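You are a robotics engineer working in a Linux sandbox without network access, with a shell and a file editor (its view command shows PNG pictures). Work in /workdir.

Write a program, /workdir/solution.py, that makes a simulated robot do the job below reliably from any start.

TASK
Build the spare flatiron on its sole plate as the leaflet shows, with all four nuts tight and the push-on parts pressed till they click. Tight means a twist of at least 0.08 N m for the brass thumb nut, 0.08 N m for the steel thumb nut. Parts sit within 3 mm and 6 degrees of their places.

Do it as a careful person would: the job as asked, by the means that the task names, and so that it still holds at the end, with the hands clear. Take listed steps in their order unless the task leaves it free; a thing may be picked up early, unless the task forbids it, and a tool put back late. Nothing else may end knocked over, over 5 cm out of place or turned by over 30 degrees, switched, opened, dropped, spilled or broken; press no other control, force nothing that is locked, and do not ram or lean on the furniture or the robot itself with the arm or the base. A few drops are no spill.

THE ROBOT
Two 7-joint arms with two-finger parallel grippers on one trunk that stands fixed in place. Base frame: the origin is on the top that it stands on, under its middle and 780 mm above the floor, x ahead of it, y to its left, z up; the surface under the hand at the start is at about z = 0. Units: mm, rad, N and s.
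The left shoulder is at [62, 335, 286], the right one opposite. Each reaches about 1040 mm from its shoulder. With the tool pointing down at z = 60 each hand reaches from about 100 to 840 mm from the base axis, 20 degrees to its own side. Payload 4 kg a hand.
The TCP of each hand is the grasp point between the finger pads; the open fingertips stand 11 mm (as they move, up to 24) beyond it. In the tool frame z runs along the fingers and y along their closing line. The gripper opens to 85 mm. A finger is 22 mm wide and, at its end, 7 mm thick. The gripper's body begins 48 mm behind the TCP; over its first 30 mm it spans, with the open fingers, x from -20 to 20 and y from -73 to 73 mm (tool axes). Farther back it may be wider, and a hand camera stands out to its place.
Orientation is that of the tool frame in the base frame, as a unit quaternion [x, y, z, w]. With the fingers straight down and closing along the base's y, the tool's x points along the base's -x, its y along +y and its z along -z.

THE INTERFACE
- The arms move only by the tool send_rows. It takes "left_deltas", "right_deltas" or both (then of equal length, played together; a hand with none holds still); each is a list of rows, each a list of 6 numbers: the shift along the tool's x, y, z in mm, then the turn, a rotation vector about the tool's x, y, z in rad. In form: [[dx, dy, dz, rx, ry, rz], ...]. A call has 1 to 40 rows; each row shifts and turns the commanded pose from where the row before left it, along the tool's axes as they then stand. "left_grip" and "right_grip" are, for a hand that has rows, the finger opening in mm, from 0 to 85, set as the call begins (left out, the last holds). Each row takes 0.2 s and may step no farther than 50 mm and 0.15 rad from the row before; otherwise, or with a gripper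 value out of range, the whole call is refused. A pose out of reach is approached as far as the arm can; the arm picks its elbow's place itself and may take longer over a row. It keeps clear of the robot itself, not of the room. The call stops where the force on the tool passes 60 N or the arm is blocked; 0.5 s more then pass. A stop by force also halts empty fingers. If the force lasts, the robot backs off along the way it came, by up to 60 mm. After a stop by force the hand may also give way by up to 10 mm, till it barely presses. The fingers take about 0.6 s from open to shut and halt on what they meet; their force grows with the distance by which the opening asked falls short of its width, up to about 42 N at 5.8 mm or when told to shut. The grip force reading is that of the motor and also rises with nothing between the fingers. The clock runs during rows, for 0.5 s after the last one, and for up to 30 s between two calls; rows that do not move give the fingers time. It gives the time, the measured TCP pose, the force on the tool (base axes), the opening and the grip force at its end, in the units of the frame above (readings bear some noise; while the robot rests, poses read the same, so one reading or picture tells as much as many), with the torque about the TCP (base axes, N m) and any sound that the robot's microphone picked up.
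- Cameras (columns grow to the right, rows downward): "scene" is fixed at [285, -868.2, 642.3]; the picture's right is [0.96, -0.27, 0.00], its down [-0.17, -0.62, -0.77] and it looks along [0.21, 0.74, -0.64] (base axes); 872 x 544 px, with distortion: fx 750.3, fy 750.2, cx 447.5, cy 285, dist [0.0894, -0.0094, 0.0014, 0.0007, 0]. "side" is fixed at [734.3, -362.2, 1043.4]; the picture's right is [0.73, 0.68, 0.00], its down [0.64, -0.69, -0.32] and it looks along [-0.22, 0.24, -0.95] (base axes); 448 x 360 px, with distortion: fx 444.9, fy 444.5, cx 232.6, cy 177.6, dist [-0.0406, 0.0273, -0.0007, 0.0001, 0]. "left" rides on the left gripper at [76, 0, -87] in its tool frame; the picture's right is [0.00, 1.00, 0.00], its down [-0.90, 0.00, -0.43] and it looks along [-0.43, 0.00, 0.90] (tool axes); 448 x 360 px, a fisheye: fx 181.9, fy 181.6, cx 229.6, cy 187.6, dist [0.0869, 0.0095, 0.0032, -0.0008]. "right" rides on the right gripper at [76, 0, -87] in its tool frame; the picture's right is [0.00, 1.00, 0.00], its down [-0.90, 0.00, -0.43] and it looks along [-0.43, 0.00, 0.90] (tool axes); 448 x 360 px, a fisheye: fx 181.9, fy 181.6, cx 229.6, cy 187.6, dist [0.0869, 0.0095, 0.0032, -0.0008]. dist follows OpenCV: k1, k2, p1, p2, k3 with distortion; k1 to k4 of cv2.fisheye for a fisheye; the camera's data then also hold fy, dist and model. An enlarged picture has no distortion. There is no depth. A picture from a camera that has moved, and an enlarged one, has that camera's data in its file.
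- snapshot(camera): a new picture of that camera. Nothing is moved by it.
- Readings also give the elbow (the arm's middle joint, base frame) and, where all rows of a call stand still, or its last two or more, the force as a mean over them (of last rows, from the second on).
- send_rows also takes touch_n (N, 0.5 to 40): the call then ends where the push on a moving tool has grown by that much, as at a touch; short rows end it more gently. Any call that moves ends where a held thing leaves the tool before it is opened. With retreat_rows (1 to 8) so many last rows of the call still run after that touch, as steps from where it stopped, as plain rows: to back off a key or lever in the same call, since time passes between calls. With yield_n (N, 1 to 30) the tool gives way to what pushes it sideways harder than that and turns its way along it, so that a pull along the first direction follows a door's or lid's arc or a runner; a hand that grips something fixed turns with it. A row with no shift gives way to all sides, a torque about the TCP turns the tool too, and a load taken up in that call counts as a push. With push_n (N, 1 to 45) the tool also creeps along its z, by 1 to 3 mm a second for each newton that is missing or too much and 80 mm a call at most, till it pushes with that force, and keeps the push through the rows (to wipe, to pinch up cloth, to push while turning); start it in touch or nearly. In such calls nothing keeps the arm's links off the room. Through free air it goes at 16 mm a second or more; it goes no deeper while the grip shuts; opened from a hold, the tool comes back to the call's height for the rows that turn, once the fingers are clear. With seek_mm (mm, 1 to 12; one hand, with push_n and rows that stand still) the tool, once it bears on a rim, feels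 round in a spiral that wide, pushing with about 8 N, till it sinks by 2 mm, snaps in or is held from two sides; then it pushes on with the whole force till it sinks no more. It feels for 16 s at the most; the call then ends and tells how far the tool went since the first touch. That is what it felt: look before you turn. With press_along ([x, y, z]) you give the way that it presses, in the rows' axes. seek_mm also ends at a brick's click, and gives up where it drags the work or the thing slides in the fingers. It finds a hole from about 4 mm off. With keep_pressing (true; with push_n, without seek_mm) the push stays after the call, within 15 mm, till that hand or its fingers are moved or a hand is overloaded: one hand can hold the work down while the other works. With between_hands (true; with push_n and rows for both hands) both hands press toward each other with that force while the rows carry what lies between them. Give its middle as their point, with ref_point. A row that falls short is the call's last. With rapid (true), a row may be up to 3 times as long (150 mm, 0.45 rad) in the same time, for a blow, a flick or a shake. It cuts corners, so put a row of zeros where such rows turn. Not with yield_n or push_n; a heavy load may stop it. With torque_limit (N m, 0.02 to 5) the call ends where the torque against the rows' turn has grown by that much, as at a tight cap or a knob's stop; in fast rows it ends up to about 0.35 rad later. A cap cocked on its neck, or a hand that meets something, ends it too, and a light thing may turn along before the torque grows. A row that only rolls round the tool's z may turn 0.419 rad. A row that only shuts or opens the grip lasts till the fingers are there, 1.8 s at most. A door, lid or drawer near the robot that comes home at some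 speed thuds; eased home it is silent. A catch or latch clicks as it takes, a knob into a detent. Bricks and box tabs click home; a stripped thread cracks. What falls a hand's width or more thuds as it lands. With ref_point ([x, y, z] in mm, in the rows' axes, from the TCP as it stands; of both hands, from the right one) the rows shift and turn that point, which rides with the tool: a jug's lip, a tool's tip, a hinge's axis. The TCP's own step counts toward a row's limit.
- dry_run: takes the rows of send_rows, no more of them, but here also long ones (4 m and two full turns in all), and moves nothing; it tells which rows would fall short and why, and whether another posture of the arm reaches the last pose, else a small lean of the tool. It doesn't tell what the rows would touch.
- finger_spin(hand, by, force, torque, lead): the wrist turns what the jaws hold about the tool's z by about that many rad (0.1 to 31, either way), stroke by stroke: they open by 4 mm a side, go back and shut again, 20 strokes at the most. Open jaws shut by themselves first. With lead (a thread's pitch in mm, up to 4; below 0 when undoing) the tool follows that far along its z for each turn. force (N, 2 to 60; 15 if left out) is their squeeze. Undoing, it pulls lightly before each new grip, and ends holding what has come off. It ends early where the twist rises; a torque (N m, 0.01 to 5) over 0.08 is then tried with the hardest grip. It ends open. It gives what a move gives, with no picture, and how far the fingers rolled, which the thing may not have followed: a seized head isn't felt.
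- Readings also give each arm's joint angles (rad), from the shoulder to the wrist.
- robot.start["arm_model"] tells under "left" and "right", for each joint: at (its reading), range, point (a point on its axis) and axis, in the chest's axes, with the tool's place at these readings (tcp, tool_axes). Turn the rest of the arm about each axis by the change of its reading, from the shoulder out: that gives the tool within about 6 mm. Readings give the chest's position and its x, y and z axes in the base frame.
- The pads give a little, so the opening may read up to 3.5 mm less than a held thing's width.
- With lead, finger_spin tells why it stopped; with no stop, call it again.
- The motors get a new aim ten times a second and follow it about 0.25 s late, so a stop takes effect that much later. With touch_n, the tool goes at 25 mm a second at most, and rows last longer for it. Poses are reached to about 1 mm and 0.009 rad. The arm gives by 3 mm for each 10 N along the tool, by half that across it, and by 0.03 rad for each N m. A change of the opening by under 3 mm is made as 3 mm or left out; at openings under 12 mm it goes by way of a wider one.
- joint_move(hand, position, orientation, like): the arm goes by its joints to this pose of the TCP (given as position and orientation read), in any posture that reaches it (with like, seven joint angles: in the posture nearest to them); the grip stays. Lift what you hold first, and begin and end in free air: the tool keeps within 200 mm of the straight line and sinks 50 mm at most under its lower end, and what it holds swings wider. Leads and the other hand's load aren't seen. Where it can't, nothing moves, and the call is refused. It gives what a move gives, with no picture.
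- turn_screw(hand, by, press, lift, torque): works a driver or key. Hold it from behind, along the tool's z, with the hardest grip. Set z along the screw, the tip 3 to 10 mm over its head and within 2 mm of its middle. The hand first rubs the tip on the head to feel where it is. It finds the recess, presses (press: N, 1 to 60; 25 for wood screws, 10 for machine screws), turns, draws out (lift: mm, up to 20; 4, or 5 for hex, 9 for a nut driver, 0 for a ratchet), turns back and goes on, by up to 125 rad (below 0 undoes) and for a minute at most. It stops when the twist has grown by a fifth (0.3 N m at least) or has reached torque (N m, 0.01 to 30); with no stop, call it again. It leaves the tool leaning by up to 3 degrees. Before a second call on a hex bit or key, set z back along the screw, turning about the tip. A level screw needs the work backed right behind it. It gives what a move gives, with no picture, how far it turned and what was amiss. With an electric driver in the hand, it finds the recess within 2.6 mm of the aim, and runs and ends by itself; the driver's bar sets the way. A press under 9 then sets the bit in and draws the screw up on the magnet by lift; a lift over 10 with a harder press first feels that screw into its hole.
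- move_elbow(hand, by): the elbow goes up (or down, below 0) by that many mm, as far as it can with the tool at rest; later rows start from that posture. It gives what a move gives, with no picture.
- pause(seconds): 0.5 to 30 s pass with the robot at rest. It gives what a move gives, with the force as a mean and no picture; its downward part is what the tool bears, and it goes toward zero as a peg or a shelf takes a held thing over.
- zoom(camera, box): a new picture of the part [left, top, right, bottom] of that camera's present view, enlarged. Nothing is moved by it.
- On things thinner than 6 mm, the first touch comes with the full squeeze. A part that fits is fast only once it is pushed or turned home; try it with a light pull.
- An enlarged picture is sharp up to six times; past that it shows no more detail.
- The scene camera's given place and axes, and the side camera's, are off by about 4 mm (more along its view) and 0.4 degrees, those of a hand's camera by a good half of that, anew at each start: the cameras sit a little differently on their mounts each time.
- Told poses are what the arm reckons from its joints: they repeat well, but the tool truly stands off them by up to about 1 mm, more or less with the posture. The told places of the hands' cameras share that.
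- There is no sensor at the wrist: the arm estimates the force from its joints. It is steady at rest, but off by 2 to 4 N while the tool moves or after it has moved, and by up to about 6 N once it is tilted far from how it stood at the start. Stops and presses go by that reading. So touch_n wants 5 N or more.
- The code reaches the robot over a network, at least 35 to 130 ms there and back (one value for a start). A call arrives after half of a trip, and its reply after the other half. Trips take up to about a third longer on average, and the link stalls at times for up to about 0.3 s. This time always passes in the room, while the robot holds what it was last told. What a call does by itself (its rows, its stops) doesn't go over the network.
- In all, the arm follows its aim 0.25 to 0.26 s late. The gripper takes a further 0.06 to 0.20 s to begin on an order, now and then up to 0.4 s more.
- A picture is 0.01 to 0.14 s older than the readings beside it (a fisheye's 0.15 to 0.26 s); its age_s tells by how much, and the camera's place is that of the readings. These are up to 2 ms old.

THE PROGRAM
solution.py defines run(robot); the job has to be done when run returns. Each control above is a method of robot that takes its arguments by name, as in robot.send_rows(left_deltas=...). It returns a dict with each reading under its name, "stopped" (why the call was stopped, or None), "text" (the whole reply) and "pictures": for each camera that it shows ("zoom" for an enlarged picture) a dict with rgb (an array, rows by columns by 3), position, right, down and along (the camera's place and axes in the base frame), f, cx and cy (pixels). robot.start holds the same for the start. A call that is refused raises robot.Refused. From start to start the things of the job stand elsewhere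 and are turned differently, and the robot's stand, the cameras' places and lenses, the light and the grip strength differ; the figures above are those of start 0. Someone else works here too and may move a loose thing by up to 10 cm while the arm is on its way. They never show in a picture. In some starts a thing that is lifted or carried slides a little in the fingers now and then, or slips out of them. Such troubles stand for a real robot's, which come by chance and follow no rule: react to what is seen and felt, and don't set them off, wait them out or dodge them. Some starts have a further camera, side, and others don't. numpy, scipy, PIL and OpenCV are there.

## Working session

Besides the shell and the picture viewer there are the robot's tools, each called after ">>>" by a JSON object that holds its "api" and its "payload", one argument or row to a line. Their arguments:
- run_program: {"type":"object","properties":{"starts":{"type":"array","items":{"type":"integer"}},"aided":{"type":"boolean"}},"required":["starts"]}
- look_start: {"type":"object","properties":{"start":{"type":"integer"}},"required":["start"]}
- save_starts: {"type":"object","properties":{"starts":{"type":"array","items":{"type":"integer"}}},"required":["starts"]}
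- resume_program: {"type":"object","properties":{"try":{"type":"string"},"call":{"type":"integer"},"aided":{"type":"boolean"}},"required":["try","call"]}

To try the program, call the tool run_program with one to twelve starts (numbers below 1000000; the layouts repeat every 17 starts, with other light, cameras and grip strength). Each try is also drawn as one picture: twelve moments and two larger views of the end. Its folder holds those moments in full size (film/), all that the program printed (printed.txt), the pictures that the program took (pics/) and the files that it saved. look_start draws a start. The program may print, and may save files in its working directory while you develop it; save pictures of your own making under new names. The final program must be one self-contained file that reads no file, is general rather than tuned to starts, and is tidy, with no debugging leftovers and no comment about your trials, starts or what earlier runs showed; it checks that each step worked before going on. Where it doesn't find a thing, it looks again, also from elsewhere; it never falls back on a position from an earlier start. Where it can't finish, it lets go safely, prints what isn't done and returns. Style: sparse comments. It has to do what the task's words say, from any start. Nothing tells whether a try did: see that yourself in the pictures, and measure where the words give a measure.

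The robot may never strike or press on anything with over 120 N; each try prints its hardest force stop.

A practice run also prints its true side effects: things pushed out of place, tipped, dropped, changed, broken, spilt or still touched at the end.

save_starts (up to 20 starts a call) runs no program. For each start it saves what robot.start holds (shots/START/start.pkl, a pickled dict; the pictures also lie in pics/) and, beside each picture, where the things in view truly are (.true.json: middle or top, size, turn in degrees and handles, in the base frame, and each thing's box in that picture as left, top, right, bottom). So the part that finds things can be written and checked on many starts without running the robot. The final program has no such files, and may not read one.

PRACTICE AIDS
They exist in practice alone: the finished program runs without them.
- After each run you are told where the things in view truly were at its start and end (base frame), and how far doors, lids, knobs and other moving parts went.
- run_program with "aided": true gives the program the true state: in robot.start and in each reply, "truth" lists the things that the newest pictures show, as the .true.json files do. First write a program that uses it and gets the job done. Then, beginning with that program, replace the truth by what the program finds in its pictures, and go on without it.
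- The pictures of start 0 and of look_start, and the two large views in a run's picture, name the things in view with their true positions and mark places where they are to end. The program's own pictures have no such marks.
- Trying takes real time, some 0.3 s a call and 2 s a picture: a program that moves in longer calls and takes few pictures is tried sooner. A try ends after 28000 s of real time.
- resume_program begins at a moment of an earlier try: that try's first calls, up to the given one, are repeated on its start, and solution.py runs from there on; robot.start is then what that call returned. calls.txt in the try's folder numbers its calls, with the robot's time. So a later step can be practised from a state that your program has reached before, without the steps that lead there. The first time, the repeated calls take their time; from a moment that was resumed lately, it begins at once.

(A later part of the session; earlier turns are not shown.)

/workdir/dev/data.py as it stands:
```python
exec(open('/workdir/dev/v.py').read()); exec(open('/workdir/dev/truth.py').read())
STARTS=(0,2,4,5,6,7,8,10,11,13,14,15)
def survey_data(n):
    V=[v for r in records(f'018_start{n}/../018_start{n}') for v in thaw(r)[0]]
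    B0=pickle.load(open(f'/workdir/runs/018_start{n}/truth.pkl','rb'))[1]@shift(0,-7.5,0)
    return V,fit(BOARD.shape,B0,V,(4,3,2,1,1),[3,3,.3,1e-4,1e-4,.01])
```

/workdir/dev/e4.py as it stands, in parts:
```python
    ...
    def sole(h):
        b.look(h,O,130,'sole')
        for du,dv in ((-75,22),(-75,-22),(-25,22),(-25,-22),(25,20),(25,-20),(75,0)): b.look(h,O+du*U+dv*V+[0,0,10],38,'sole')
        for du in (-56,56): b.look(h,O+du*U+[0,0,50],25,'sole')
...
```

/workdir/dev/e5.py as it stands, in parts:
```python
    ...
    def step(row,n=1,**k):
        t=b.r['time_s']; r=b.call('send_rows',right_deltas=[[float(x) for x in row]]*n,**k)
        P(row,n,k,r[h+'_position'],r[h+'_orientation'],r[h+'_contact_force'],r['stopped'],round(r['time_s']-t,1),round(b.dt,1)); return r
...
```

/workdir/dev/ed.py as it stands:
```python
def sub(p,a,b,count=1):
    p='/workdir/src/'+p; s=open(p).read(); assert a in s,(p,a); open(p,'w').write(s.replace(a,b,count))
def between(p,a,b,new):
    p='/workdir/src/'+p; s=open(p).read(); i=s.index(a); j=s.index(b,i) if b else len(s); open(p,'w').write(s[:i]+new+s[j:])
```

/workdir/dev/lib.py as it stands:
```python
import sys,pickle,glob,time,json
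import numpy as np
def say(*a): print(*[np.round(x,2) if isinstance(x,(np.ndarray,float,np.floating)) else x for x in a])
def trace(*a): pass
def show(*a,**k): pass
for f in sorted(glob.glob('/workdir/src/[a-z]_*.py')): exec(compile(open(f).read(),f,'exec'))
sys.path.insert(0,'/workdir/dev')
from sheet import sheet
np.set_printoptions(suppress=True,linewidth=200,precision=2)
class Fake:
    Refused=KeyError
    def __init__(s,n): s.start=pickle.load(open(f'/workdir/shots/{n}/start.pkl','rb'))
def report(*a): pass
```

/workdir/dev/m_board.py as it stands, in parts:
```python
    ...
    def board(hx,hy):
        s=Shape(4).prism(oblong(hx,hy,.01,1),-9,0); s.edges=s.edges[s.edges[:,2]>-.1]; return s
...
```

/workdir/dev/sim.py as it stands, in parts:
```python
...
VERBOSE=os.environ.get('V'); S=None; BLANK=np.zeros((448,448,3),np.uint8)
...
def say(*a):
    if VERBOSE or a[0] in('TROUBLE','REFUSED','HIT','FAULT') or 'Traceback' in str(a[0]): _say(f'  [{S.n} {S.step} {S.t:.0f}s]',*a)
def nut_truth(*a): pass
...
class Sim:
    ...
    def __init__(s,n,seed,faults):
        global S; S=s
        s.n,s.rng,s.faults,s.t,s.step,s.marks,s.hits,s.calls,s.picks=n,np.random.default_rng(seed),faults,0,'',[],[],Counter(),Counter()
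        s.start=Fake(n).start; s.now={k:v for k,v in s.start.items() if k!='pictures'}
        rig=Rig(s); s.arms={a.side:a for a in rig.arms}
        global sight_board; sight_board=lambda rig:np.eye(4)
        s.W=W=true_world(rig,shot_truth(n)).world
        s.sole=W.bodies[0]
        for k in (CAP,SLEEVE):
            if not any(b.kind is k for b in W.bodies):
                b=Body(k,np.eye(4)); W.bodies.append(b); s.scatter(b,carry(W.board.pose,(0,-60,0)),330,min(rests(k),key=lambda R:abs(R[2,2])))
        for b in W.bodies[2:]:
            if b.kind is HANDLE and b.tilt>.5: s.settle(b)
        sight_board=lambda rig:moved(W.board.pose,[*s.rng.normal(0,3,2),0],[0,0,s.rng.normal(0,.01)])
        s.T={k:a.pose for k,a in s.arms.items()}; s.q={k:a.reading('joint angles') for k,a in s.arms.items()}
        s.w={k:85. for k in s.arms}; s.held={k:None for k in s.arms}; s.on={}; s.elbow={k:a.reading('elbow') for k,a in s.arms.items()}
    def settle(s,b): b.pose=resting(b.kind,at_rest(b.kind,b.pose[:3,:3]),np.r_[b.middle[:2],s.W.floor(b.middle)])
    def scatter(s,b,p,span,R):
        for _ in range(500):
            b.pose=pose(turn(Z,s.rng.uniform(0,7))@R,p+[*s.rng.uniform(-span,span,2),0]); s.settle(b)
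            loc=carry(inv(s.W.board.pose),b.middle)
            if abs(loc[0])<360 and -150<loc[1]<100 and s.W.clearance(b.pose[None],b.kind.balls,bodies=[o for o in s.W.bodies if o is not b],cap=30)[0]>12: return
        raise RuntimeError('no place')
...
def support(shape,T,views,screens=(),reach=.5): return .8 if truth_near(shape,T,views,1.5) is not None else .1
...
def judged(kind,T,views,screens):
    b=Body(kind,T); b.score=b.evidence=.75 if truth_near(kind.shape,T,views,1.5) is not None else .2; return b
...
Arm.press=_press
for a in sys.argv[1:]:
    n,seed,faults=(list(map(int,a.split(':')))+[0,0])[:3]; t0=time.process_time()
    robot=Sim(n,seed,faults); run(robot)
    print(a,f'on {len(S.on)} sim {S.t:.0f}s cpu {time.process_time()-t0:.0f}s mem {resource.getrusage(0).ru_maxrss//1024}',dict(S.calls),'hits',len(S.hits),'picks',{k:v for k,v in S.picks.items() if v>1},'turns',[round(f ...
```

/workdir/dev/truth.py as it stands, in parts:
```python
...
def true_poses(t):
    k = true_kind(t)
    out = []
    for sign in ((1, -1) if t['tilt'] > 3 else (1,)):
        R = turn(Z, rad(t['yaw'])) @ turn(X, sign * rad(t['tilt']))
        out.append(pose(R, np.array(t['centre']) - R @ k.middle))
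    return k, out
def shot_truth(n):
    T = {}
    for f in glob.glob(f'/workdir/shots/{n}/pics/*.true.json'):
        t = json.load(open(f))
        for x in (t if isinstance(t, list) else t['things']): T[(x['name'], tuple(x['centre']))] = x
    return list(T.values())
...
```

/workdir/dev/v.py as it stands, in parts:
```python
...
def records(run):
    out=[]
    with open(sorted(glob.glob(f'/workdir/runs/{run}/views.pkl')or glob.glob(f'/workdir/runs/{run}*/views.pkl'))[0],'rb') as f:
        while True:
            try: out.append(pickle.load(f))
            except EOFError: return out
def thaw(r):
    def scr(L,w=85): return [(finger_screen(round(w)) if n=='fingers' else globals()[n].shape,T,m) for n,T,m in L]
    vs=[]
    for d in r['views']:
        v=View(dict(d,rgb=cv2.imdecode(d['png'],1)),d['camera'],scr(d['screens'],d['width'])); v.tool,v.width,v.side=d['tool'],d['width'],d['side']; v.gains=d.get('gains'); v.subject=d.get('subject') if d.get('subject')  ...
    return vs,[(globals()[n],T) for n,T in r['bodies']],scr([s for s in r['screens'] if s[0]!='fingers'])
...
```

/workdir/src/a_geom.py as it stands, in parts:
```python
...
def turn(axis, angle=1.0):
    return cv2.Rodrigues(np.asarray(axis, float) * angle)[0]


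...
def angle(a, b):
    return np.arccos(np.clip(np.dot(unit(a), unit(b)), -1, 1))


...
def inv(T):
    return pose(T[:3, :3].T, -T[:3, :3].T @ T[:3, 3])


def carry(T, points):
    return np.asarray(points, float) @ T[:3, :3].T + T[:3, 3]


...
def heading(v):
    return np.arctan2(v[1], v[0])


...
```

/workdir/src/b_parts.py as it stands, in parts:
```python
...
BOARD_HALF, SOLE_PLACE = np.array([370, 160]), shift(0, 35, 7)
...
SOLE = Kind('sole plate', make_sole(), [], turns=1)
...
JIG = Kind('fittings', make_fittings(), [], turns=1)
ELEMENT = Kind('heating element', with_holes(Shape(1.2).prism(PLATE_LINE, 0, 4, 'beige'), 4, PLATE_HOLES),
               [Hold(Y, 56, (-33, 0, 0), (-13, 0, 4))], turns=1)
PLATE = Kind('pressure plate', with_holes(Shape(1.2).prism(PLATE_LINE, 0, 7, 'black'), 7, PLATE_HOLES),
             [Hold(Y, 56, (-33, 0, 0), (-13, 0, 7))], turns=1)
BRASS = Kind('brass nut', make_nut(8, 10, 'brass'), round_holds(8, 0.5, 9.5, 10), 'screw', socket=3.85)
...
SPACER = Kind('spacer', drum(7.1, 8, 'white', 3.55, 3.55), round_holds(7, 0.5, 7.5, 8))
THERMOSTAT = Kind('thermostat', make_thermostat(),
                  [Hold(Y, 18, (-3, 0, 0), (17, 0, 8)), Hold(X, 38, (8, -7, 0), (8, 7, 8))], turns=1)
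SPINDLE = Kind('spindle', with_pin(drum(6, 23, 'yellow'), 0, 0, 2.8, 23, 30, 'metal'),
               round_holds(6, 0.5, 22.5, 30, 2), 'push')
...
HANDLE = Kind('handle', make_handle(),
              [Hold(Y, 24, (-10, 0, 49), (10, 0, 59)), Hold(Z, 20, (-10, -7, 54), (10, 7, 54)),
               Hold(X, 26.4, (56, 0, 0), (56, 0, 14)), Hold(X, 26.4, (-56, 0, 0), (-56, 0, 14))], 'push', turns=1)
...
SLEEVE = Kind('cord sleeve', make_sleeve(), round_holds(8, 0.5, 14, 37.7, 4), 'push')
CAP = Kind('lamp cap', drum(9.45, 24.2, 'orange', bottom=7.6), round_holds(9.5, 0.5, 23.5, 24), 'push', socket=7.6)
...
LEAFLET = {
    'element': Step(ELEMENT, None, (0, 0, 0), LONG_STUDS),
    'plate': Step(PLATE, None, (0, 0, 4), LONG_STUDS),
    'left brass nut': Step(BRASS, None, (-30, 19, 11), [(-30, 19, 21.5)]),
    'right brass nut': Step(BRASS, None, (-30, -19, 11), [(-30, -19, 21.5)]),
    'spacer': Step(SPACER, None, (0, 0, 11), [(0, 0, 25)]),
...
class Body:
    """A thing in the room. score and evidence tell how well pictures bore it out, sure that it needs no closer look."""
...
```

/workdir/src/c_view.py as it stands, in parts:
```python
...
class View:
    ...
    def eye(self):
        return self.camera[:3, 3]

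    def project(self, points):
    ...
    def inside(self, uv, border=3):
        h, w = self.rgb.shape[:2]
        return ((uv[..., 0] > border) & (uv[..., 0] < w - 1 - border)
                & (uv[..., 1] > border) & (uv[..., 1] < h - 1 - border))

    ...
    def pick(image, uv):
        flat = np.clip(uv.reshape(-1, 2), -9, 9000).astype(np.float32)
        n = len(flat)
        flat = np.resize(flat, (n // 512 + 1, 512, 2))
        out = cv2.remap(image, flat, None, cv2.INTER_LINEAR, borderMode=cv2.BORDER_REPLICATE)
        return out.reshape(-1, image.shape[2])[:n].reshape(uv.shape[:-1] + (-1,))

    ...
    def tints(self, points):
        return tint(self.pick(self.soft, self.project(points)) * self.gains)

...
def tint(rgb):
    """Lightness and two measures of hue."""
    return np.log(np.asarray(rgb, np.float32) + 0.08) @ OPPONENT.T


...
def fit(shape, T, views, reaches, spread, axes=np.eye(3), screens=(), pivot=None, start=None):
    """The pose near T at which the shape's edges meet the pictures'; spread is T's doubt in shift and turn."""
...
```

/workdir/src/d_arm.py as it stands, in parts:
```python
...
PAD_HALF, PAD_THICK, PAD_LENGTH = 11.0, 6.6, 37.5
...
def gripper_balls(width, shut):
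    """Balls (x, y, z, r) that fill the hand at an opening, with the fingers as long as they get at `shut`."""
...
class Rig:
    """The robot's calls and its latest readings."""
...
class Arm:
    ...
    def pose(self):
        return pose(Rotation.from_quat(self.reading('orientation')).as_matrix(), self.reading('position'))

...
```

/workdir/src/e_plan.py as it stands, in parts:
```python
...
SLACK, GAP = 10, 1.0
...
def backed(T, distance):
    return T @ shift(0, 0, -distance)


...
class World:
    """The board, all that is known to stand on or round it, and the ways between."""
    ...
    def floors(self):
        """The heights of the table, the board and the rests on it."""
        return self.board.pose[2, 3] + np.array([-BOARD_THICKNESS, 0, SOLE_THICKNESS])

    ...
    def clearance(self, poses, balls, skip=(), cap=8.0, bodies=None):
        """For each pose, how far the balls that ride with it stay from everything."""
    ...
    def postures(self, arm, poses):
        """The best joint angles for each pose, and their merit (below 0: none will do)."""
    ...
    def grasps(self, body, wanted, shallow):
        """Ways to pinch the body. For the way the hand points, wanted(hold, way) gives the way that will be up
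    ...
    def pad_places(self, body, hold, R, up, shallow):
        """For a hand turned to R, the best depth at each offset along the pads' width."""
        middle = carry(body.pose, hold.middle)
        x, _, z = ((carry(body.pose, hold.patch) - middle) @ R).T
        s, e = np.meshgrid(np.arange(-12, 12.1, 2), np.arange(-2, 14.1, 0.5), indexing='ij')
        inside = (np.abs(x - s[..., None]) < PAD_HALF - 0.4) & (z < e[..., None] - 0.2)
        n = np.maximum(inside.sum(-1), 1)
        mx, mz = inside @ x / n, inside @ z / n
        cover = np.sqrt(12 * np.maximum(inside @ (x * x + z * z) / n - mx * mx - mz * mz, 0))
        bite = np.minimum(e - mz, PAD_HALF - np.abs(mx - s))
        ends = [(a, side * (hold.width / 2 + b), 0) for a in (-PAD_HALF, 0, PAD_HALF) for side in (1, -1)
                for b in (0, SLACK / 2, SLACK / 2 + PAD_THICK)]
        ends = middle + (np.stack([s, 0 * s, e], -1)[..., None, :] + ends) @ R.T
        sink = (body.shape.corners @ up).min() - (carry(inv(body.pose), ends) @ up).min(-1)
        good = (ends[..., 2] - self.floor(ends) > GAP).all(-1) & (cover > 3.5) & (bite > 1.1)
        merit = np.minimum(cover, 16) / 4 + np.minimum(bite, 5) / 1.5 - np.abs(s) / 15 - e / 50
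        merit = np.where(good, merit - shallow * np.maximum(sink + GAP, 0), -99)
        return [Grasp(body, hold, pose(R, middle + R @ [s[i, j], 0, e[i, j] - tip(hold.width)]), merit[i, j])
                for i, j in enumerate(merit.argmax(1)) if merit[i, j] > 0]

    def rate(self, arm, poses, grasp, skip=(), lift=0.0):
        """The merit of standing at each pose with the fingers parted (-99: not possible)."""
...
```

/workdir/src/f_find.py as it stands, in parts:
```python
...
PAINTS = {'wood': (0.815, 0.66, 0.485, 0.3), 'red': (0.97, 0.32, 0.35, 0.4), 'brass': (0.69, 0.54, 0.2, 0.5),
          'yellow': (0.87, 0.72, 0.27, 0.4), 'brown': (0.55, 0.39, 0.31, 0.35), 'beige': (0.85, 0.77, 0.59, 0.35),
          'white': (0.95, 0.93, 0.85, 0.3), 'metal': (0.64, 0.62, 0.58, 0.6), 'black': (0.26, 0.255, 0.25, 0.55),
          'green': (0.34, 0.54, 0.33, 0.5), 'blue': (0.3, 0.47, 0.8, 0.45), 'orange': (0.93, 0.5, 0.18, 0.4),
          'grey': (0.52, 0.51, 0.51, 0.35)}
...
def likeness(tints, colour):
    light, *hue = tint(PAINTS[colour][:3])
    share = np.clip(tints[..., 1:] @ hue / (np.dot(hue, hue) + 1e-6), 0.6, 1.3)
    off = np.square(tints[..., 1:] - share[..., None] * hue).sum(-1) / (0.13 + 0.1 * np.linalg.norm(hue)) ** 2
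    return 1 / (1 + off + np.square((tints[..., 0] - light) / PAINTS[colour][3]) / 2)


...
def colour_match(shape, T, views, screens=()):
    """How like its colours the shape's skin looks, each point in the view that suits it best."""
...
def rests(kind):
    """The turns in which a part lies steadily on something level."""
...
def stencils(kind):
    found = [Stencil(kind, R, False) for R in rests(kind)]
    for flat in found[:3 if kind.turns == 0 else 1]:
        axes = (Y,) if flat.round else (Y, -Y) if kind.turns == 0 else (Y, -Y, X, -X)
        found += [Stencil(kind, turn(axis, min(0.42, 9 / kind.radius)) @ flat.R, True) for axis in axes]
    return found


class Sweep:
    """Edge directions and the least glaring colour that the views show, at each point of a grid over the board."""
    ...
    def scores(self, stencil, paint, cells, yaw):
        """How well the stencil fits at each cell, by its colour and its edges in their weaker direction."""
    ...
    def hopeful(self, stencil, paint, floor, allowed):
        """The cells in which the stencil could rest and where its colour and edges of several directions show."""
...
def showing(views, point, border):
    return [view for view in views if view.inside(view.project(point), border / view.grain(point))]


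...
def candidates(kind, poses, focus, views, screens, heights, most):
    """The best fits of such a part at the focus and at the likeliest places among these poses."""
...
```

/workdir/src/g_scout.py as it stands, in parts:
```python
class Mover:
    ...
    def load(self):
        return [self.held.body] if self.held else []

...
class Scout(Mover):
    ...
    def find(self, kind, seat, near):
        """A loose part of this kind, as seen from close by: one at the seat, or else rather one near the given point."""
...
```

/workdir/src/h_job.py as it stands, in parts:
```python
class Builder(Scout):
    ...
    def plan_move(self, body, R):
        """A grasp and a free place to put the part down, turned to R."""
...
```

```bash
cd /workdir && export OMP_NUM_THREADS=1 OPENBLAS_NUM_THREADS=1 && cat dev/v.py; cat > /tmp/t3.py <<'EOF'
exec(open('/workdir/dev/data.py').read())
r=records('022_start3')[0]; V=thaw(r)[0]
t=[x for x in shot_truth(3) if 'spindle' in x['name']][0]; print(t); c=np.array(t['centre'],float)
out=[]
for v in V:
    uv=v.project(c)
    if v.inside(uv,-10):
        print(uv); im=cv2.copyMakeBorder(v.rgb,80,80,80,80,0); i,j=int(uv[1])+80,int(uv[0])+80; out.append(cv2.resize(im[i-70:i+70,j-70:j+70],None,fx=3,fy=3))
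cv2.imwrite('pics/s.png',np.hstack(out)[...,::-1])
B,L=pickle.load(open('dev/seen/3.pkl','rb'))
for n,T,s in L:
    k=[k for k in globals().values() if isinstance(k,Kind) and k.name==n][0]
    if np.linalg.norm(carry(T,k.middle)-c)<25: print(n,carry(T,k.middle)-c,s)
EOF
python3 /tmp/t3.py; grep -n "spindle" runs/022_start3/log.txt | head -5 | cut -c1-400
```

```text
"""v.py RUN cols scale "records" [n]: draws logged views with the fitted outlines -> pics/s.png (n: no outlines)"""
exec(open('/workdir/dev/lib.py').read())
def records(run):
    out=[]
    with open(sorted(glob.glob(f'/workdir/runs/{run}/views.pkl')or glob.glob(f'/workdir/runs/{run}*/views.pkl'))[0],'rb') as f:
        while True:
            try: out.append(pickle.load(f))
            except EOFError: return out
def thaw(r):
    def scr(L,w=85): return [(finger_screen(round(w)) if n=='fingers' else globals()[n].shape,T,m) for n,T,m in L]
    vs=[]
    for d in r['views']:
        v=View(dict(d,rgb=cv2.imdecode(d['png'],1)),d['camera'],scr(d['screens'],d['width'])); v.tool,v.width,v.side=d['tool'],d['width'],d['side']; v.gains=d.get('gains'); v.subject=d.get('subject') if d.get('subject') is not None else v.eye-v.camera[:3,2]*v.eye[2]/v.camera[2,2]; vs.append(v)
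    return vs,[(globals()[n],T) for n,T in r['bodies']],scr([s for s in r['screens'] if s[0]!='fingers'])
def draw(v,bodies,screens=(),label='',most=260,colour=(0,255,0)):
    im=v.rgb[...,::-1].copy()
    for k,T in bodies:
        for u in v.project(visible_edges(k.shape,T,v,[s for s in screens if s[0] is not k.shape or not np.allclose(s[1],T,atol=3)],most)[0]): cv2.circle(im,tuple(np.round(u*16).astype(int)),12,colour,-1,cv2.LINE_AA,4)
    cv2.putText(im,label,(3,16),0,0.55,(255,255,0),1); return im
if __name__=='__main__' and sys.argv[0].endswith('/v.py'):
    R=records(sys.argv[1]); ims=[]
    sel=sys.argv[4]
    for i in (eval(sel) if sel[0] in '[r' and sel[1] not in 'ie' else [i for i,r in enumerate(R) if sel in r['tag']]):
        vs,b,s=thaw(R[i]); ims+=[draw(v,b if len(sys.argv)<6 else [],s,f"{i} {R[i]['tag']}") for v in vs]
    sheet(ims,'/workdir/pics/s.png',int(sys.argv[2]),float(sys.argv[3])); print(len(ims))
{'name': 'yellow spindle', 'centre': [389.0, -373.0, 15.0], 'size': [12.0, 12.0, 30.0], 'yaw': -146.0, 'tilt': 90, 'foot_top_z': [9.0, 21.0], 'box': [42, 121, 55, 136]}
[169.49 296.87]
[175.94 303.87]
95:[487 1110s] review 30  deck:72/t0 handle:65/t91 cover:65/t0 knob:78/t180 terminal_block:74/t0 brass_nut:75/t0 spacer:75/t0 thermostat:65/t0 steel_nut:67/t0 cord_sleeve:66/t96 steel_nut:65/t0 spindle:64/t90 fuse:60/t0 bulb:60/t0!FAR84 bulb:60/t90 | leads cpu 473
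134:[742 1629s] review 36  deck:81/t0 handle:71/t91 cover:67/t0 knob:74/t180 thermostat:71/t0 brass_nut:76/t0 terminal_block:71/t0 spacer:73/t180 steel_nut:66/t0 fuse:67/t0 steel_nut:66/t0 cord_sleeve:66/t96 spindle:63/t90 brass_nut:57/t180!FAR166 bulb:60/t5!FAR3 | leads cpu 637
```

View /workdir/pics/s.png

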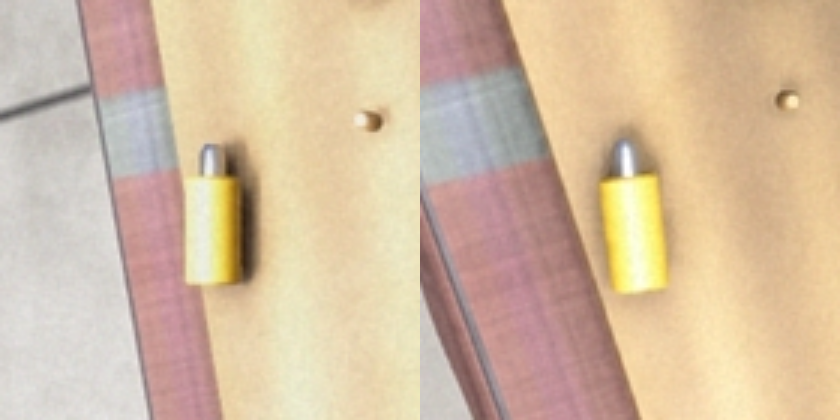

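```bash
cd /workdir && export OMP_NUM_THREADS=1 OPENBLAS_NUM_THREADS=1 && cat > /tmp/t3.py <<'EOF'
exec(open('/workdir/dev/data.py').read())
r=records('022_start3')[0]; V=thaw(r)[0]; B=[T for k,T,m in r['screens'] if k=='JIG'][0]
t=[x for x in shot_truth(3) if 'spindle' in x['name']][0]; c=np.array(t['centre'],float)
W=World([],B); others=[W.board,Body(JIG,B),Body(SOLE,B@SOLE_PLACE)]; scr=[(b.shape,b.pose,-1) for b in others]
print(V[0].gains*255)
for T in true_poses(t)[1]:
    near=showing(V,c,0); T=fit(SPINDLE.shape,T,near,(3,3,2,1.5,1,1),[3,3,2,.2,.2,.2]); b=judged(SPINDLE,T,near,scr); print(b.middle-c,b.score,colour_match(SPINDLE.shape,T,near,scr),support(SPINDLE.shape,T,near))
for v in near: print([ (v.pick(v.rgb,v.project(c+[d*.7,d*.7,5]))).ravel() for d in (-3,0,3)], v.tints(c[None]+[0,0,5]), tint(PAINTS['yellow'][:3]))
m=carry(inv(B),c)[:2]
S=Sweep(V,scr,B,(*(m-60),-9),(*(m+60),45),1.5); fl=S.floors(others)
for T in S.find(SPINDLE,fl,True): print((carry(T,SPINDLE.middle)-c).round(),T[:3,2])
paint=likeness(S.tints.astype(float),'yellow')
for st in stencils(SPINDLE):
    n=1 if st.round else int(np.pi*st.span/1.5/1.2); cells=S.hopeful(st,paint,fl,True)
    if len(cells): sc=np.array([S.scores(st,paint,cells,a*2*np.pi/n) for a in range(n)]); k=np.unravel_index(sc.argmax(),sc.shape)[1]; print(st.R[2].round(2),st.leaning,len(cells),sc.max(),np.array(np.unravel_index(cells[k],paint.shape))[[1,2,0]]*S.cell+S.low-np.r_[m,0])
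print(paint[7,36:45,36:45])
EOF
python3 /tmp/t3.py
```

```text
[0.92 0.88 0.84]
[-1.7  -0.4   1.36] 0.28280962271072874 0.5208444899732345 0.18553716479511442
[-2.    0.44 -0.25] 0.29447119593366583 0.5963658939322664 0.24110435670200564
[array([238, 237, 217], dtype=uint8), array([234, 234, 219], dtype=uint8), array([236, 236, 224], dtype=uint8)] [[-0.14  0.04  0.11]] [-0.44  0.17  0.82]
[array([249, 252, 201], dtype=uint8), array([252, 251, 187], dtype=uint8), array([251, 251, 171], dtype=uint8)] [[-0.14  0.04  0.29]] [-0.44  0.17  0.82]
[-59.  -4.   9.] [-0. -0.  1.]
[-68.   5.  -0.] [-0.56  0.83 -0.  ]
[ 3.  1. -4.] [-0.37 -0.84 -0.41]
[-68.  11.   9.] [-0. -0.  1.]
[-1.  0.  0.] False 4542 0.20730090265523218 [-45.  48.   0.]
[0. 0. 1.] False 3597 0.22665816387340257 [-43.5  34.5   0. ]
[-0.91  0.   -0.41] True 3315 0.16727374094277273 [ 7.5  1.5 -6. ]
[-0.91  0.    0.41] True 2192 0.0933646892843904 [ 40.5 -19.5  -9. ]
[-0.41  0.    0.91] True 2248 0.1259654857419589 [10.5 -1.5 -6. ]
[[0.93 0.28 0.38 0.4  0.33 0.7  0.89 0.99 0.85]
 [0.99 0.28 0.37 0.36 0.29 0.7  0.87 0.99 0.83]
 [0.25 0.29 0.38 0.34 0.26 0.77 0.9  0.99 0.76]
 [0.26 0.32 0.39 0.32 0.25 0.81 0.91 0.96 0.69]
 [0.25 0.34 0.4  0.31 0.49 0.85 0.94 0.91 0.64]
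 [0.27 0.37 0.39 0.29 0.56 0.86 0.97 0.85 0.63]
 [0.28 0.39 0.36 0.27 0.65 0.87 0.99 0.8  0.99]
 [0.29 0.42 0.34 0.26 0.73 0.89 0.99 0.74 0.99]
 [0.31 0.41 0.33 0.24 0.81 0.91 0.97 0.69 0.97]]
```

```bash
cd /workdir && export OMP_NUM_THREADS=1 OPENBLAS_NUM_THREADS=1 && cat >> /tmp/t3.py <<'EOF'
print('---')
b=candidates(SPINDLE,[],[c],V,scr,lambda p,r:np.array([B[2,3]]),1)[0]; print(b.middle-c,b.score,b.pose[:3,2],colour_match(SPINDLE.shape,b.pose,near,scr))
st=stencils(SPINDLE)[0]; L=inv(B)@b.pose; yaw=heading(L[:3,2])-heading(st.R[:,2]); o=carry(L,np.zeros(3)); 
A=pose(turn(Z,yaw))@pose(st.R,-st.origin); p=o-A[:3,3]; print(p,st.origin,st.height,st.span)
ijk=np.round((p-S.low)/S.cell).astype(int); print(ijk,fl[ijk[0],ijk[1]])
cells=np.array([np.ravel_multi_index((3,ijk[0]+i,ijk[1]+j),paint.shape) for i in (-1,0,1) for j in (-1,0,1)])
print(S.scores(st,paint,cells,yaw),S.scores(st,0*paint+.8,cells,yaw),np.isin(cells,S.hopeful(st,paint,fl,True)))
im=[np.hstack([np.linalg.norm(S.edges[k],axis=-1),paint[k]]) for k in (5,6,7)]
cv2.imwrite('pics/s.png',cv2.resize((np.hstack(im)*255).clip(0,255).astype(np.uint8),None,fx=2.5,fy=2.5,interpolation=0))
EOF
python3 /tmp/t3.py | sed -n '/---/,$p'
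```

```text
---
[ 0.37 -0.19 -0.3 ] 0.6470793288310408 [-0.83 -0.56 -0.01] 0.7423659535195991
[-305.6  -150.18   -0.06] [11.5  -0.59 -6.  ] 11.942355841209693 18.50173128369912
[42 40  3] 3
[-0.18 -0.21 -0.26  0.06  0.04 -0.03  0.07  0.08  0.06] [-0.2  -0.23 -0.28  0.08  0.05 -0.03  0.08  0.1   0.06] [False  True  True  True  True  True  True  True  True]
```

View /workdir/pics/s.png

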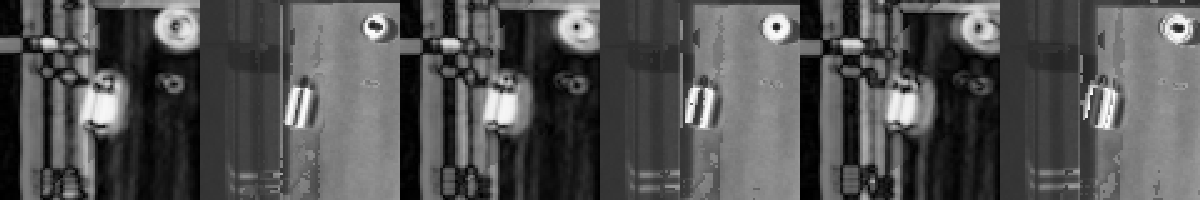

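```bash
cd /workdir && export OMP_NUM_THREADS=1 OPENBLAS_NUM_THREADS=1 && python3 - <<'EOF'
s=open('dev/sim.py').read()
a=s.index("        for k in (CAP,SLEEVE):"); b=s.index("        sight_board=lambda rig:moved")
s=s[:a]+'''        KINDS={st.kind.name:st.kind for st in LEAFLET.values()}; f=f'/workdir/dev/seen/{n}.pkl'
        if os.path.exists(f):
            F,L=pickle.load(open(f,'rb')); L=[(KINDS[k],W.board.pose@inv(F)@T,sc) for k,T,sc in L]
            W.bodies=[b for b in W.bodies if b.kind not in(CAP,SLEEVE)]+[Body(k,max([l for l in L if l[0] is k],key=lambda l:l[2])[1]) for k in (CAP,SLEEVE) if any(l[0] is k for l in L)]
            for b in W.bodies[2:]:
                for k,T,sc in L:
                    t=angle(T[:3,2],Z)
                    if k is b.kind and b.tilt>.05 and np.linalg.norm(carry(T,k.middle)-b.middle)<4 and min(abs(t-b.tilt),abs(np.pi-t-b.tilt))<.25: b.pose=pose(T[:3,:3],b.middle-T[:3,:3]@k.middle); break
        for k in (CAP,SLEEVE):
            if not any(b.kind is k for b in W.bodies):
                b=Body(k,np.eye(4)); W.bodies.append(b); s.scatter(b,carry(W.board.pose,(0,-60,0)),330,min(rests(k),key=lambda R:abs(R[2,2])))
        for b in W.bodies[2:]:
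            if b.kind is HANDLE and b.tilt>.5: s.settle(b)
'''+s[b:]
s=s.replace("    if VERBOSE or a[0]","    if a[0]=='plan': S.plans.append(f\"{S.step.split()[0][:5]}{'*' if a[1] else ''}:{a[2][0]}{a[4]:.0f}/{np.degrees(np.arccos(-a[6][2])):.0f}/m{a[10]:.1f}\")\n    if VERBOSE or a[0]")
s=s.replace("s.start=Fake(n).start;","s.plans=[]; s.start=Fake(n).start;")
s=s.replace(",flush=True)\n",",flush=True)\n    if os.environ.get('P'): print('    ',*[p for p in S.plans if '*' not in p or '/0/' not in p or float(p.split('/m')[1])<3.5])\n")
open('dev/sim.py','w').write(s)
EOF
cat > dev/simall.sh <<'EOF'
export OMP_NUM_THREADS=1 OPENBLAS_NUM_THREADS=1; cd /workdir
timeout 570 python3 dev/sim.py $(for i in 0 1 2 3 4 5 6 7; do echo $i$1; done) > /tmp/s1.txt 2>&1 & timeout 570 python3 dev/sim.py $(for i in 8 9 10 11 12 13 14 15 16; do echo $i$1; done) > /tmp/s2.txt 2>&1; wait
cat /tmp/s1.txt /tmp/s2.txt | grep -v "is built\|^  File\|^    [~a-z]*[~^.]\|^$" | sed -E "s/\{'dry[^}]*\}//; s/picks.*//" | cut -c1-330
EOF
P=1 bash dev/simall.sh
```

```text
/workdir/dev/sim.py:7: RuntimeWarning: invalid value encountered in arccos
  if a[0]=='plan': S.plans.append(f"{S.step.split()[0][:5]}{'*' if a[1] else ''}:{a[2][0]}{a[4]:.0f}/{np.degrees(np.arccos(-a[6][2])):.0f}/m{a[10]:.1f}")
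0 on 18 sim 1743s cpu 49s mem 139  hits 0 
     left:r16/12/m4.0 spind:r12/12/m5.9 spind*:r12/12/m5.4 handl:r26/39/m5.7 bulb*:r12/nan/m4.5 sleev:r16/51/m6.4 sleev*:r16/12/m4.6 cap*:r19/51/m6.3
1 on 18 sim 1761s cpu 48s mem 139  hits 0 
     therm:r38/0/m6.2 therm*:r18/nan/m6.6 spind*:r12/12/m5.4 handl:r26/33/m7.0 handl:r26/39/m4.4 bulb*:r12/0/m3.2 sleev*:r16/12/m5.2 cap*:r19/15/m5.9
2 on 18 sim 1732s cpu 53s mem 139  hits 0 
     right:r16/nan/m5.5 right:r16/12/m4.4 spind*:r12/12/m5.0 rear:r17/33/m3.6 rear*:r17/nan/m6.0 handl:l26/39/m5.0 bulb*:r12/nan/m4.5 sleev*:r16/19/m4.0 cap*:r19/nan/m7.0
3 on 18 sim 1734s cpu 51s mem 175  hits 0 
     spind*:r12/12/m5.4 front:r17/23/m4.7 front*:r17/nan/m6.0 handl:r26/12/m7.0 handl:r26/39/m5.0 handl*:r24/nan/m7.3 bulb*:r12/0/m3.2 sleev*:r16/12/m4.0
4 on 18 sim 1651s cpu 44s mem 175  hits 0 
     spind*:r12/12/m5.0 knob*:r36/29/m5.6 handl:r26/45/m4.4 bulb*:r12/nan/m4.5 sleev*:r16/12/m4.3
5 on 18 sim 1770s cpu 55s mem 175  hits 0 
     left:r16/39/m3.3 left*:r16/nan/m4.9 spind*:r12/27/m4.2 block:r16/52/m6.9 handl:r26/nan/m7.0 handl:r26/39/m4.4 handl*:r24/nan/m7.3 sleev:r16/nan/m6.8 sleev*:r16/12/m4.0 cap*:r19/45/m6.5
6 on 18 sim 1801s cpu 58s mem 185  hits 0 
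     right:r16/33/m3.6 therm:r18/39/m6.8 therm*:r18/nan/m6.3 spind:l30/23/m2.0 spind*:r12/12/m5.0 fuse:r12/23/m2.7 handl:r20/12/m7.3 handl:r26/39/m4.4 handl*:r24/nan/m7.3 sleev*:r16/12/m4.0 cap*:r19/12/m6.8
7 on 18 sim 1767s cpu 58s mem 185  hits 0 
     spind*:r12/19/m4.1 block:r42/33/m6.3 block*:r42/nan/m7.1 fuse:r12/45/m3.0 fuse*:r12/nan/m6.5 rear:r17/12/m4.7 handl:r20/33/m7.3 handl:r26/39/m4.8 bulb:r12/0/m6.1 bulb*:r12/nan/m4.5 sleev:r16/nan/m6.8 sleev*:r16/12/m4.6 cap*:r19/nan/m6.8
/workdir/dev/sim.py:7: RuntimeWarning: invalid value encountered in arccos
  if a[0]=='plan': S.plans.append(f"{S.step.split()[0][:5]}{'*' if a[1] else ''}:{a[2][0]}{a[4]:.0f}/{np.degrees(np.arccos(-a[6][2])):.0f}/m{a[10]:.1f}")
8 on 18 sim 1778s cpu 46s mem 138  hits 0 
     therm:r18/23/m5.4 spind*:r12/51/m4.1 handl:r26/39/m4.4 handl*:r24/nan/m7.3 sleev:r38/13/m5.2 sleev*:r16/12/m4.3
  [9 spindle 675s] TROUBLE spindle there is no way to grasp it
  [9 spindle 713s] TROUBLE spindle there is no way to grasp it
  [9 spindle 891s] TROUBLE spindle there is no way to grasp it
  [9 spindle 1143s] TROUBLE spindle there is no way to grasp it
  [9 spindle 1566s] TROUBLE spindle there is no way to grasp it
  [9 spindle 2178s] TROUBLE spindle there is no way to grasp it
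  [9 spindle 2807s] Traceback (most recent call last):
    body = self.find(step.kind, self.seat_of(step)[:3, 3], near)
    raise Hopeless(f'no {kind.name} is to be seen')
Hopeless: no spindle is to be seen
Not done: spindle, block, fuse, cover, deck, front steel nut, rear steel nut, knob, handle, bulb, sleeve, cap (no spindle is to be seen).
9 on 6 sim 2813s cpu 62s mem 138  hits 0 
    
10 on 18 sim 1727s cpu 47s mem 147  hits 0 
     spind*:r12/45/m4.8 handl:r24/33/m7.3 handl*:r24/nan/m7.3 sleev:r16/15/m5.2 sleev*:r16/12/m4.3 cap*:r19/12/m7.0
11 on 18 sim 1795s cpu 56s mem 222  hits 0 
     therm:r38/12/m5.7 therm*:r18/nan/m6.6 spind*:r12/12/m5.4 knob:r36/39/m6.0 handl:r20/23/m7.3 handl:r26/39/m4.4 bulb*:r12/nan/m4.5 sleev:r16/0/m6.8 sleev*:r16/12/m4.3 cap*:r19/nan/m6.8
12 on 18 sim 1666s cpu 46s mem 222  hits 0 
     spind*:r12/12/m5.0 handl:l26/45/m4.6 handl*:r24/nan/m7.3 sleev*:r16/12/m4.3
13 on 18 sim 1801s cpu 55s mem 222  hits 0 
     spind*:r12/12/m5.4 rear:r17/12/m5.3 handl:r20/23/m7.3 handl:r26/39/m4.8 bulb:r12/36/m4.3 sleev:r16/13/m6.4 sleev*:r16/12/m4.3
14 on 18 sim 1802s cpu 50s mem 222  hits 0 
     left:r16/33/m3.9 left:r16/12/m4.4 left*:r16/nan/m4.9 therm:r18/23/m5.7 spind*:r12/12/m5.0 rear:r17/23/m4.9 handl:r24/33/m7.3 handl*:r24/nan/m7.3 bulb*:r12/nan/m4.5 sleev*:r16/23/m2.5 cap*:r19/15/m6.6
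15 on 18 sim 1831s cpu 53s mem 222  hits 0 
     therm:r38/51/m5.5 spind:l12/0/m7.2 spind*:r12/12/m5.0 front:r17/12/m5.0 front*:r17/nan/m6.0 handl:r24/33/m7.3 bulb:r17/0/m4.7 sleev*:r16/12/m4.3 cap*:l19/41/m2.0
16 on 18 sim 1745s cpu 53s mem 222  hits 0 
     right:r16/33/m3.8 right*:r16/nan/m5.2 spind*:r12/12/m5.4 block:r42/23/m6.2 block*:r42/nan/m7.1 fuse:r12/33/m5.8 fuse*:r12/nan/m6.5 handl:r26/39/m4.8 handl*:r24/nan/m7.3 sleev*:r16/12/m4.6 cap*:r19/nan/m7.0
```

```bash
cd /workdir && export OMP_NUM_THREADS=1 OPENBLAS_NUM_THREADS=1 && sed -i 's/np.arccos(-a\[6\]\[2\])/angle(a[6],-Z)/' dev/sim.py && sed -i 's/^for a in sys.argv\[1:\]:/for a in sys.argv[1:] if sys.argv[0].endswith("sim.py") else []:/' dev/sim.py && cat > /tmp/t9.py <<'EOF'
exec(open('/workdir/dev/sim.py').read())
R=Sim(9,0,0); rig=Rig(R); B=Builder(rig); W=B.world; W.board.pose=R.W.board.pose; B.sole.pose=R.sole.pose; B.jig.pose=W.board.pose
W.bodies=B.fixed+[b for b in R.W.bodies[2:] if b.kind not in(ELEMENT,PLATE,BRASS,SPACER,THERMOSTAT)]
b=[b for b in W.bodies if b.kind is SPINDLE][0]; L=inv(W.board.pose)@b.pose; print(carry(L,SPINDLE.middle),L[:3,2],b.middle, 'edge gap',-370-carry(L,SPINDLE.shape.corners)[:,0].max())
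G=W.grasps(b,lambda hold,way:Z,0); print(len(G),Counter(g.hold.width for g in G))
for h in SPINDLE.holds:
    same=[g for g in G if g.hold is h]
    if not same: continue
    P=np.array([g.pose for g in same])
    for arm in rig.arms:
        r=W.rate(arm,P,same[0]); m=W.postures(arm,P)[1]; print(h.width,arm.side,(m>0).sum(),(r>-50).sum(),[ (round(g.merit,1),round(np.degrees(angle(g.pose[:3,2],-Z)))) for g,x in zip(same,r) if x>-50][:20])
    balls=gripper_balls(same[0].opening,h.width)
    for back in (0,4,10,20,35): print(back,np.percentile(W.clearance(backed(P,back),balls,bodies=[W.board]),[10,50,90,100]),np.percentile(W.clearance(backed(P,back),balls,[W.board]),[10,50,90,100]))
for F in rests(SPINDLE): print(F[2], B.plan_move(b,F))
EOF
python3 /tmp/t9.py
```

```text
[-379.01    2.47   -3.  ] [0.3  0.95 0.  ] [ 232. -316.    6.] edge gap 1.007128788133798
48 Counter({30: 48})
30 right 20 0 []
30 left 0 0 []
0 [-7.24 -1.43 -0.53 -0.47] [-40.75 -35.78   5.     5.  ]
4 [-4.91  0.24  2.09  2.45] [-41.15 -35.23   5.     5.  ]
10 [-1.65  4.63  6.1   6.53] [-40.35 -34.98   5.     5.  ]
20 [3.94 8.   8.   8.  ] [-39.63 -33.39   8.     8.  ]
35 [8. 8. 8. 8.] [-37.37 -32.97   8.     8.  ]
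[-1.  0.  0.] None
[0. 0. 1.] None
```

```bash
cd /workdir && export OMP_NUM_THREADS=1 OPENBLAS_NUM_THREADS=1 && cat > /tmp/e6.py <<'EOF'
exec(open('/workdir/dev/ed.py').read())
sub('e_plan.py','''                for b in (0, SLACK / 2, SLACK / 2 + PAD_THICK)]
''','''                for b in (0, SLACK / 2, SLACK / 2 + PAD_THICK)]
        ends += [(a, side * (hold.width / 2 + SLACK / 2 + 13.7), -5.8) for a in (-7.7, 7.7) for side in (1, -1)]
''')
EOF
python3 /tmp/e6.py; cat >> /tmp/t9.py <<'EOF'
for g in G:
    T=g.pose; c=W.clearance(T[None],balls,bodies=[W.board])[0]
    if W.postures(rig.arms[0],T[None])[1][0]>0:
        d=np.array([W.clearance(T[None],x[None],bodies=[W.board])[0] for x in balls]); print(round(g.merit,1),round(np.degrees(angle(T[:3,2],-Z))),round(c,1),balls[d.argmin()],carry(inv(W.board.pose)@T,balls[d.argmin(),:3]),W.clearance(T[None],balls,[W.board]))
EOF
python3 /tmp/t9.py
```

```text
[-379.01    2.47   -3.  ] [0.3  0.95 0.  ] [ 232. -316.    6.] edge gap 1.007128788133798
38 Counter({30: 38})
30 right 10 0 []
30 left 0 0 []
0 [-5.6  -1.54 -0.66 -0.47] [-41.21 -36.33   5.     5.  ]
4 [-3.16  0.62  2.1   2.45] [-41.41 -36.27   5.     5.  ]
10 [-0.02  4.99  6.16  6.53] [-40.81 -35.46   5.25   5.25]
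20 [5.57 8.   8.   8.  ] [-40.56 -34.18   8.     8.  ]
35 [8. 8. 8. 8.] [-39.08 -34.48   8.     8.  ]
[-1.  0.  0.] None
[0. 0. 1.] None
2.0 33 -1.0 [-11.    26.6   18.57   0.  ] [-369.     27.22   -1.45] [5.]
2.0 39 -1.1 [-11.    26.6   18.57   0.  ] [-368.86   27.17   -1.69] [5.]
2.0 45 -1.6 [-11.    26.6   18.57   0.  ] [-368.4    27.03   -1.59] [5.]
2.0 51 -1.7 [-11.    26.6   18.57   0.  ] [-368.28   26.99   -1.89] [5.]
2.0 56 -1.8 [-11.    26.6   18.57   0.  ] [-368.2    26.97   -2.15] [5.]
2.0 33 -1.0 [ 11.   -26.6   18.57   0.  ] [-369.     27.22   -1.45] [5.]
2.0 39 -1.1 [ 11.   -26.6   18.57   0.  ] [-368.86   27.17   -1.69] [5.]
2.0 45 -1.6 [ 11.   -26.6   18.57   0.  ] [-368.4    27.03   -1.59] [5.]
2.0 51 -4.9 [ 81.   0. -98.  22.] [-247.62  -38.42   17.07] [5.]
2.0 56 -17.0 [ 81.   0. -98.  22.] [-246.45  -38.79    5.  ] [5.]
```

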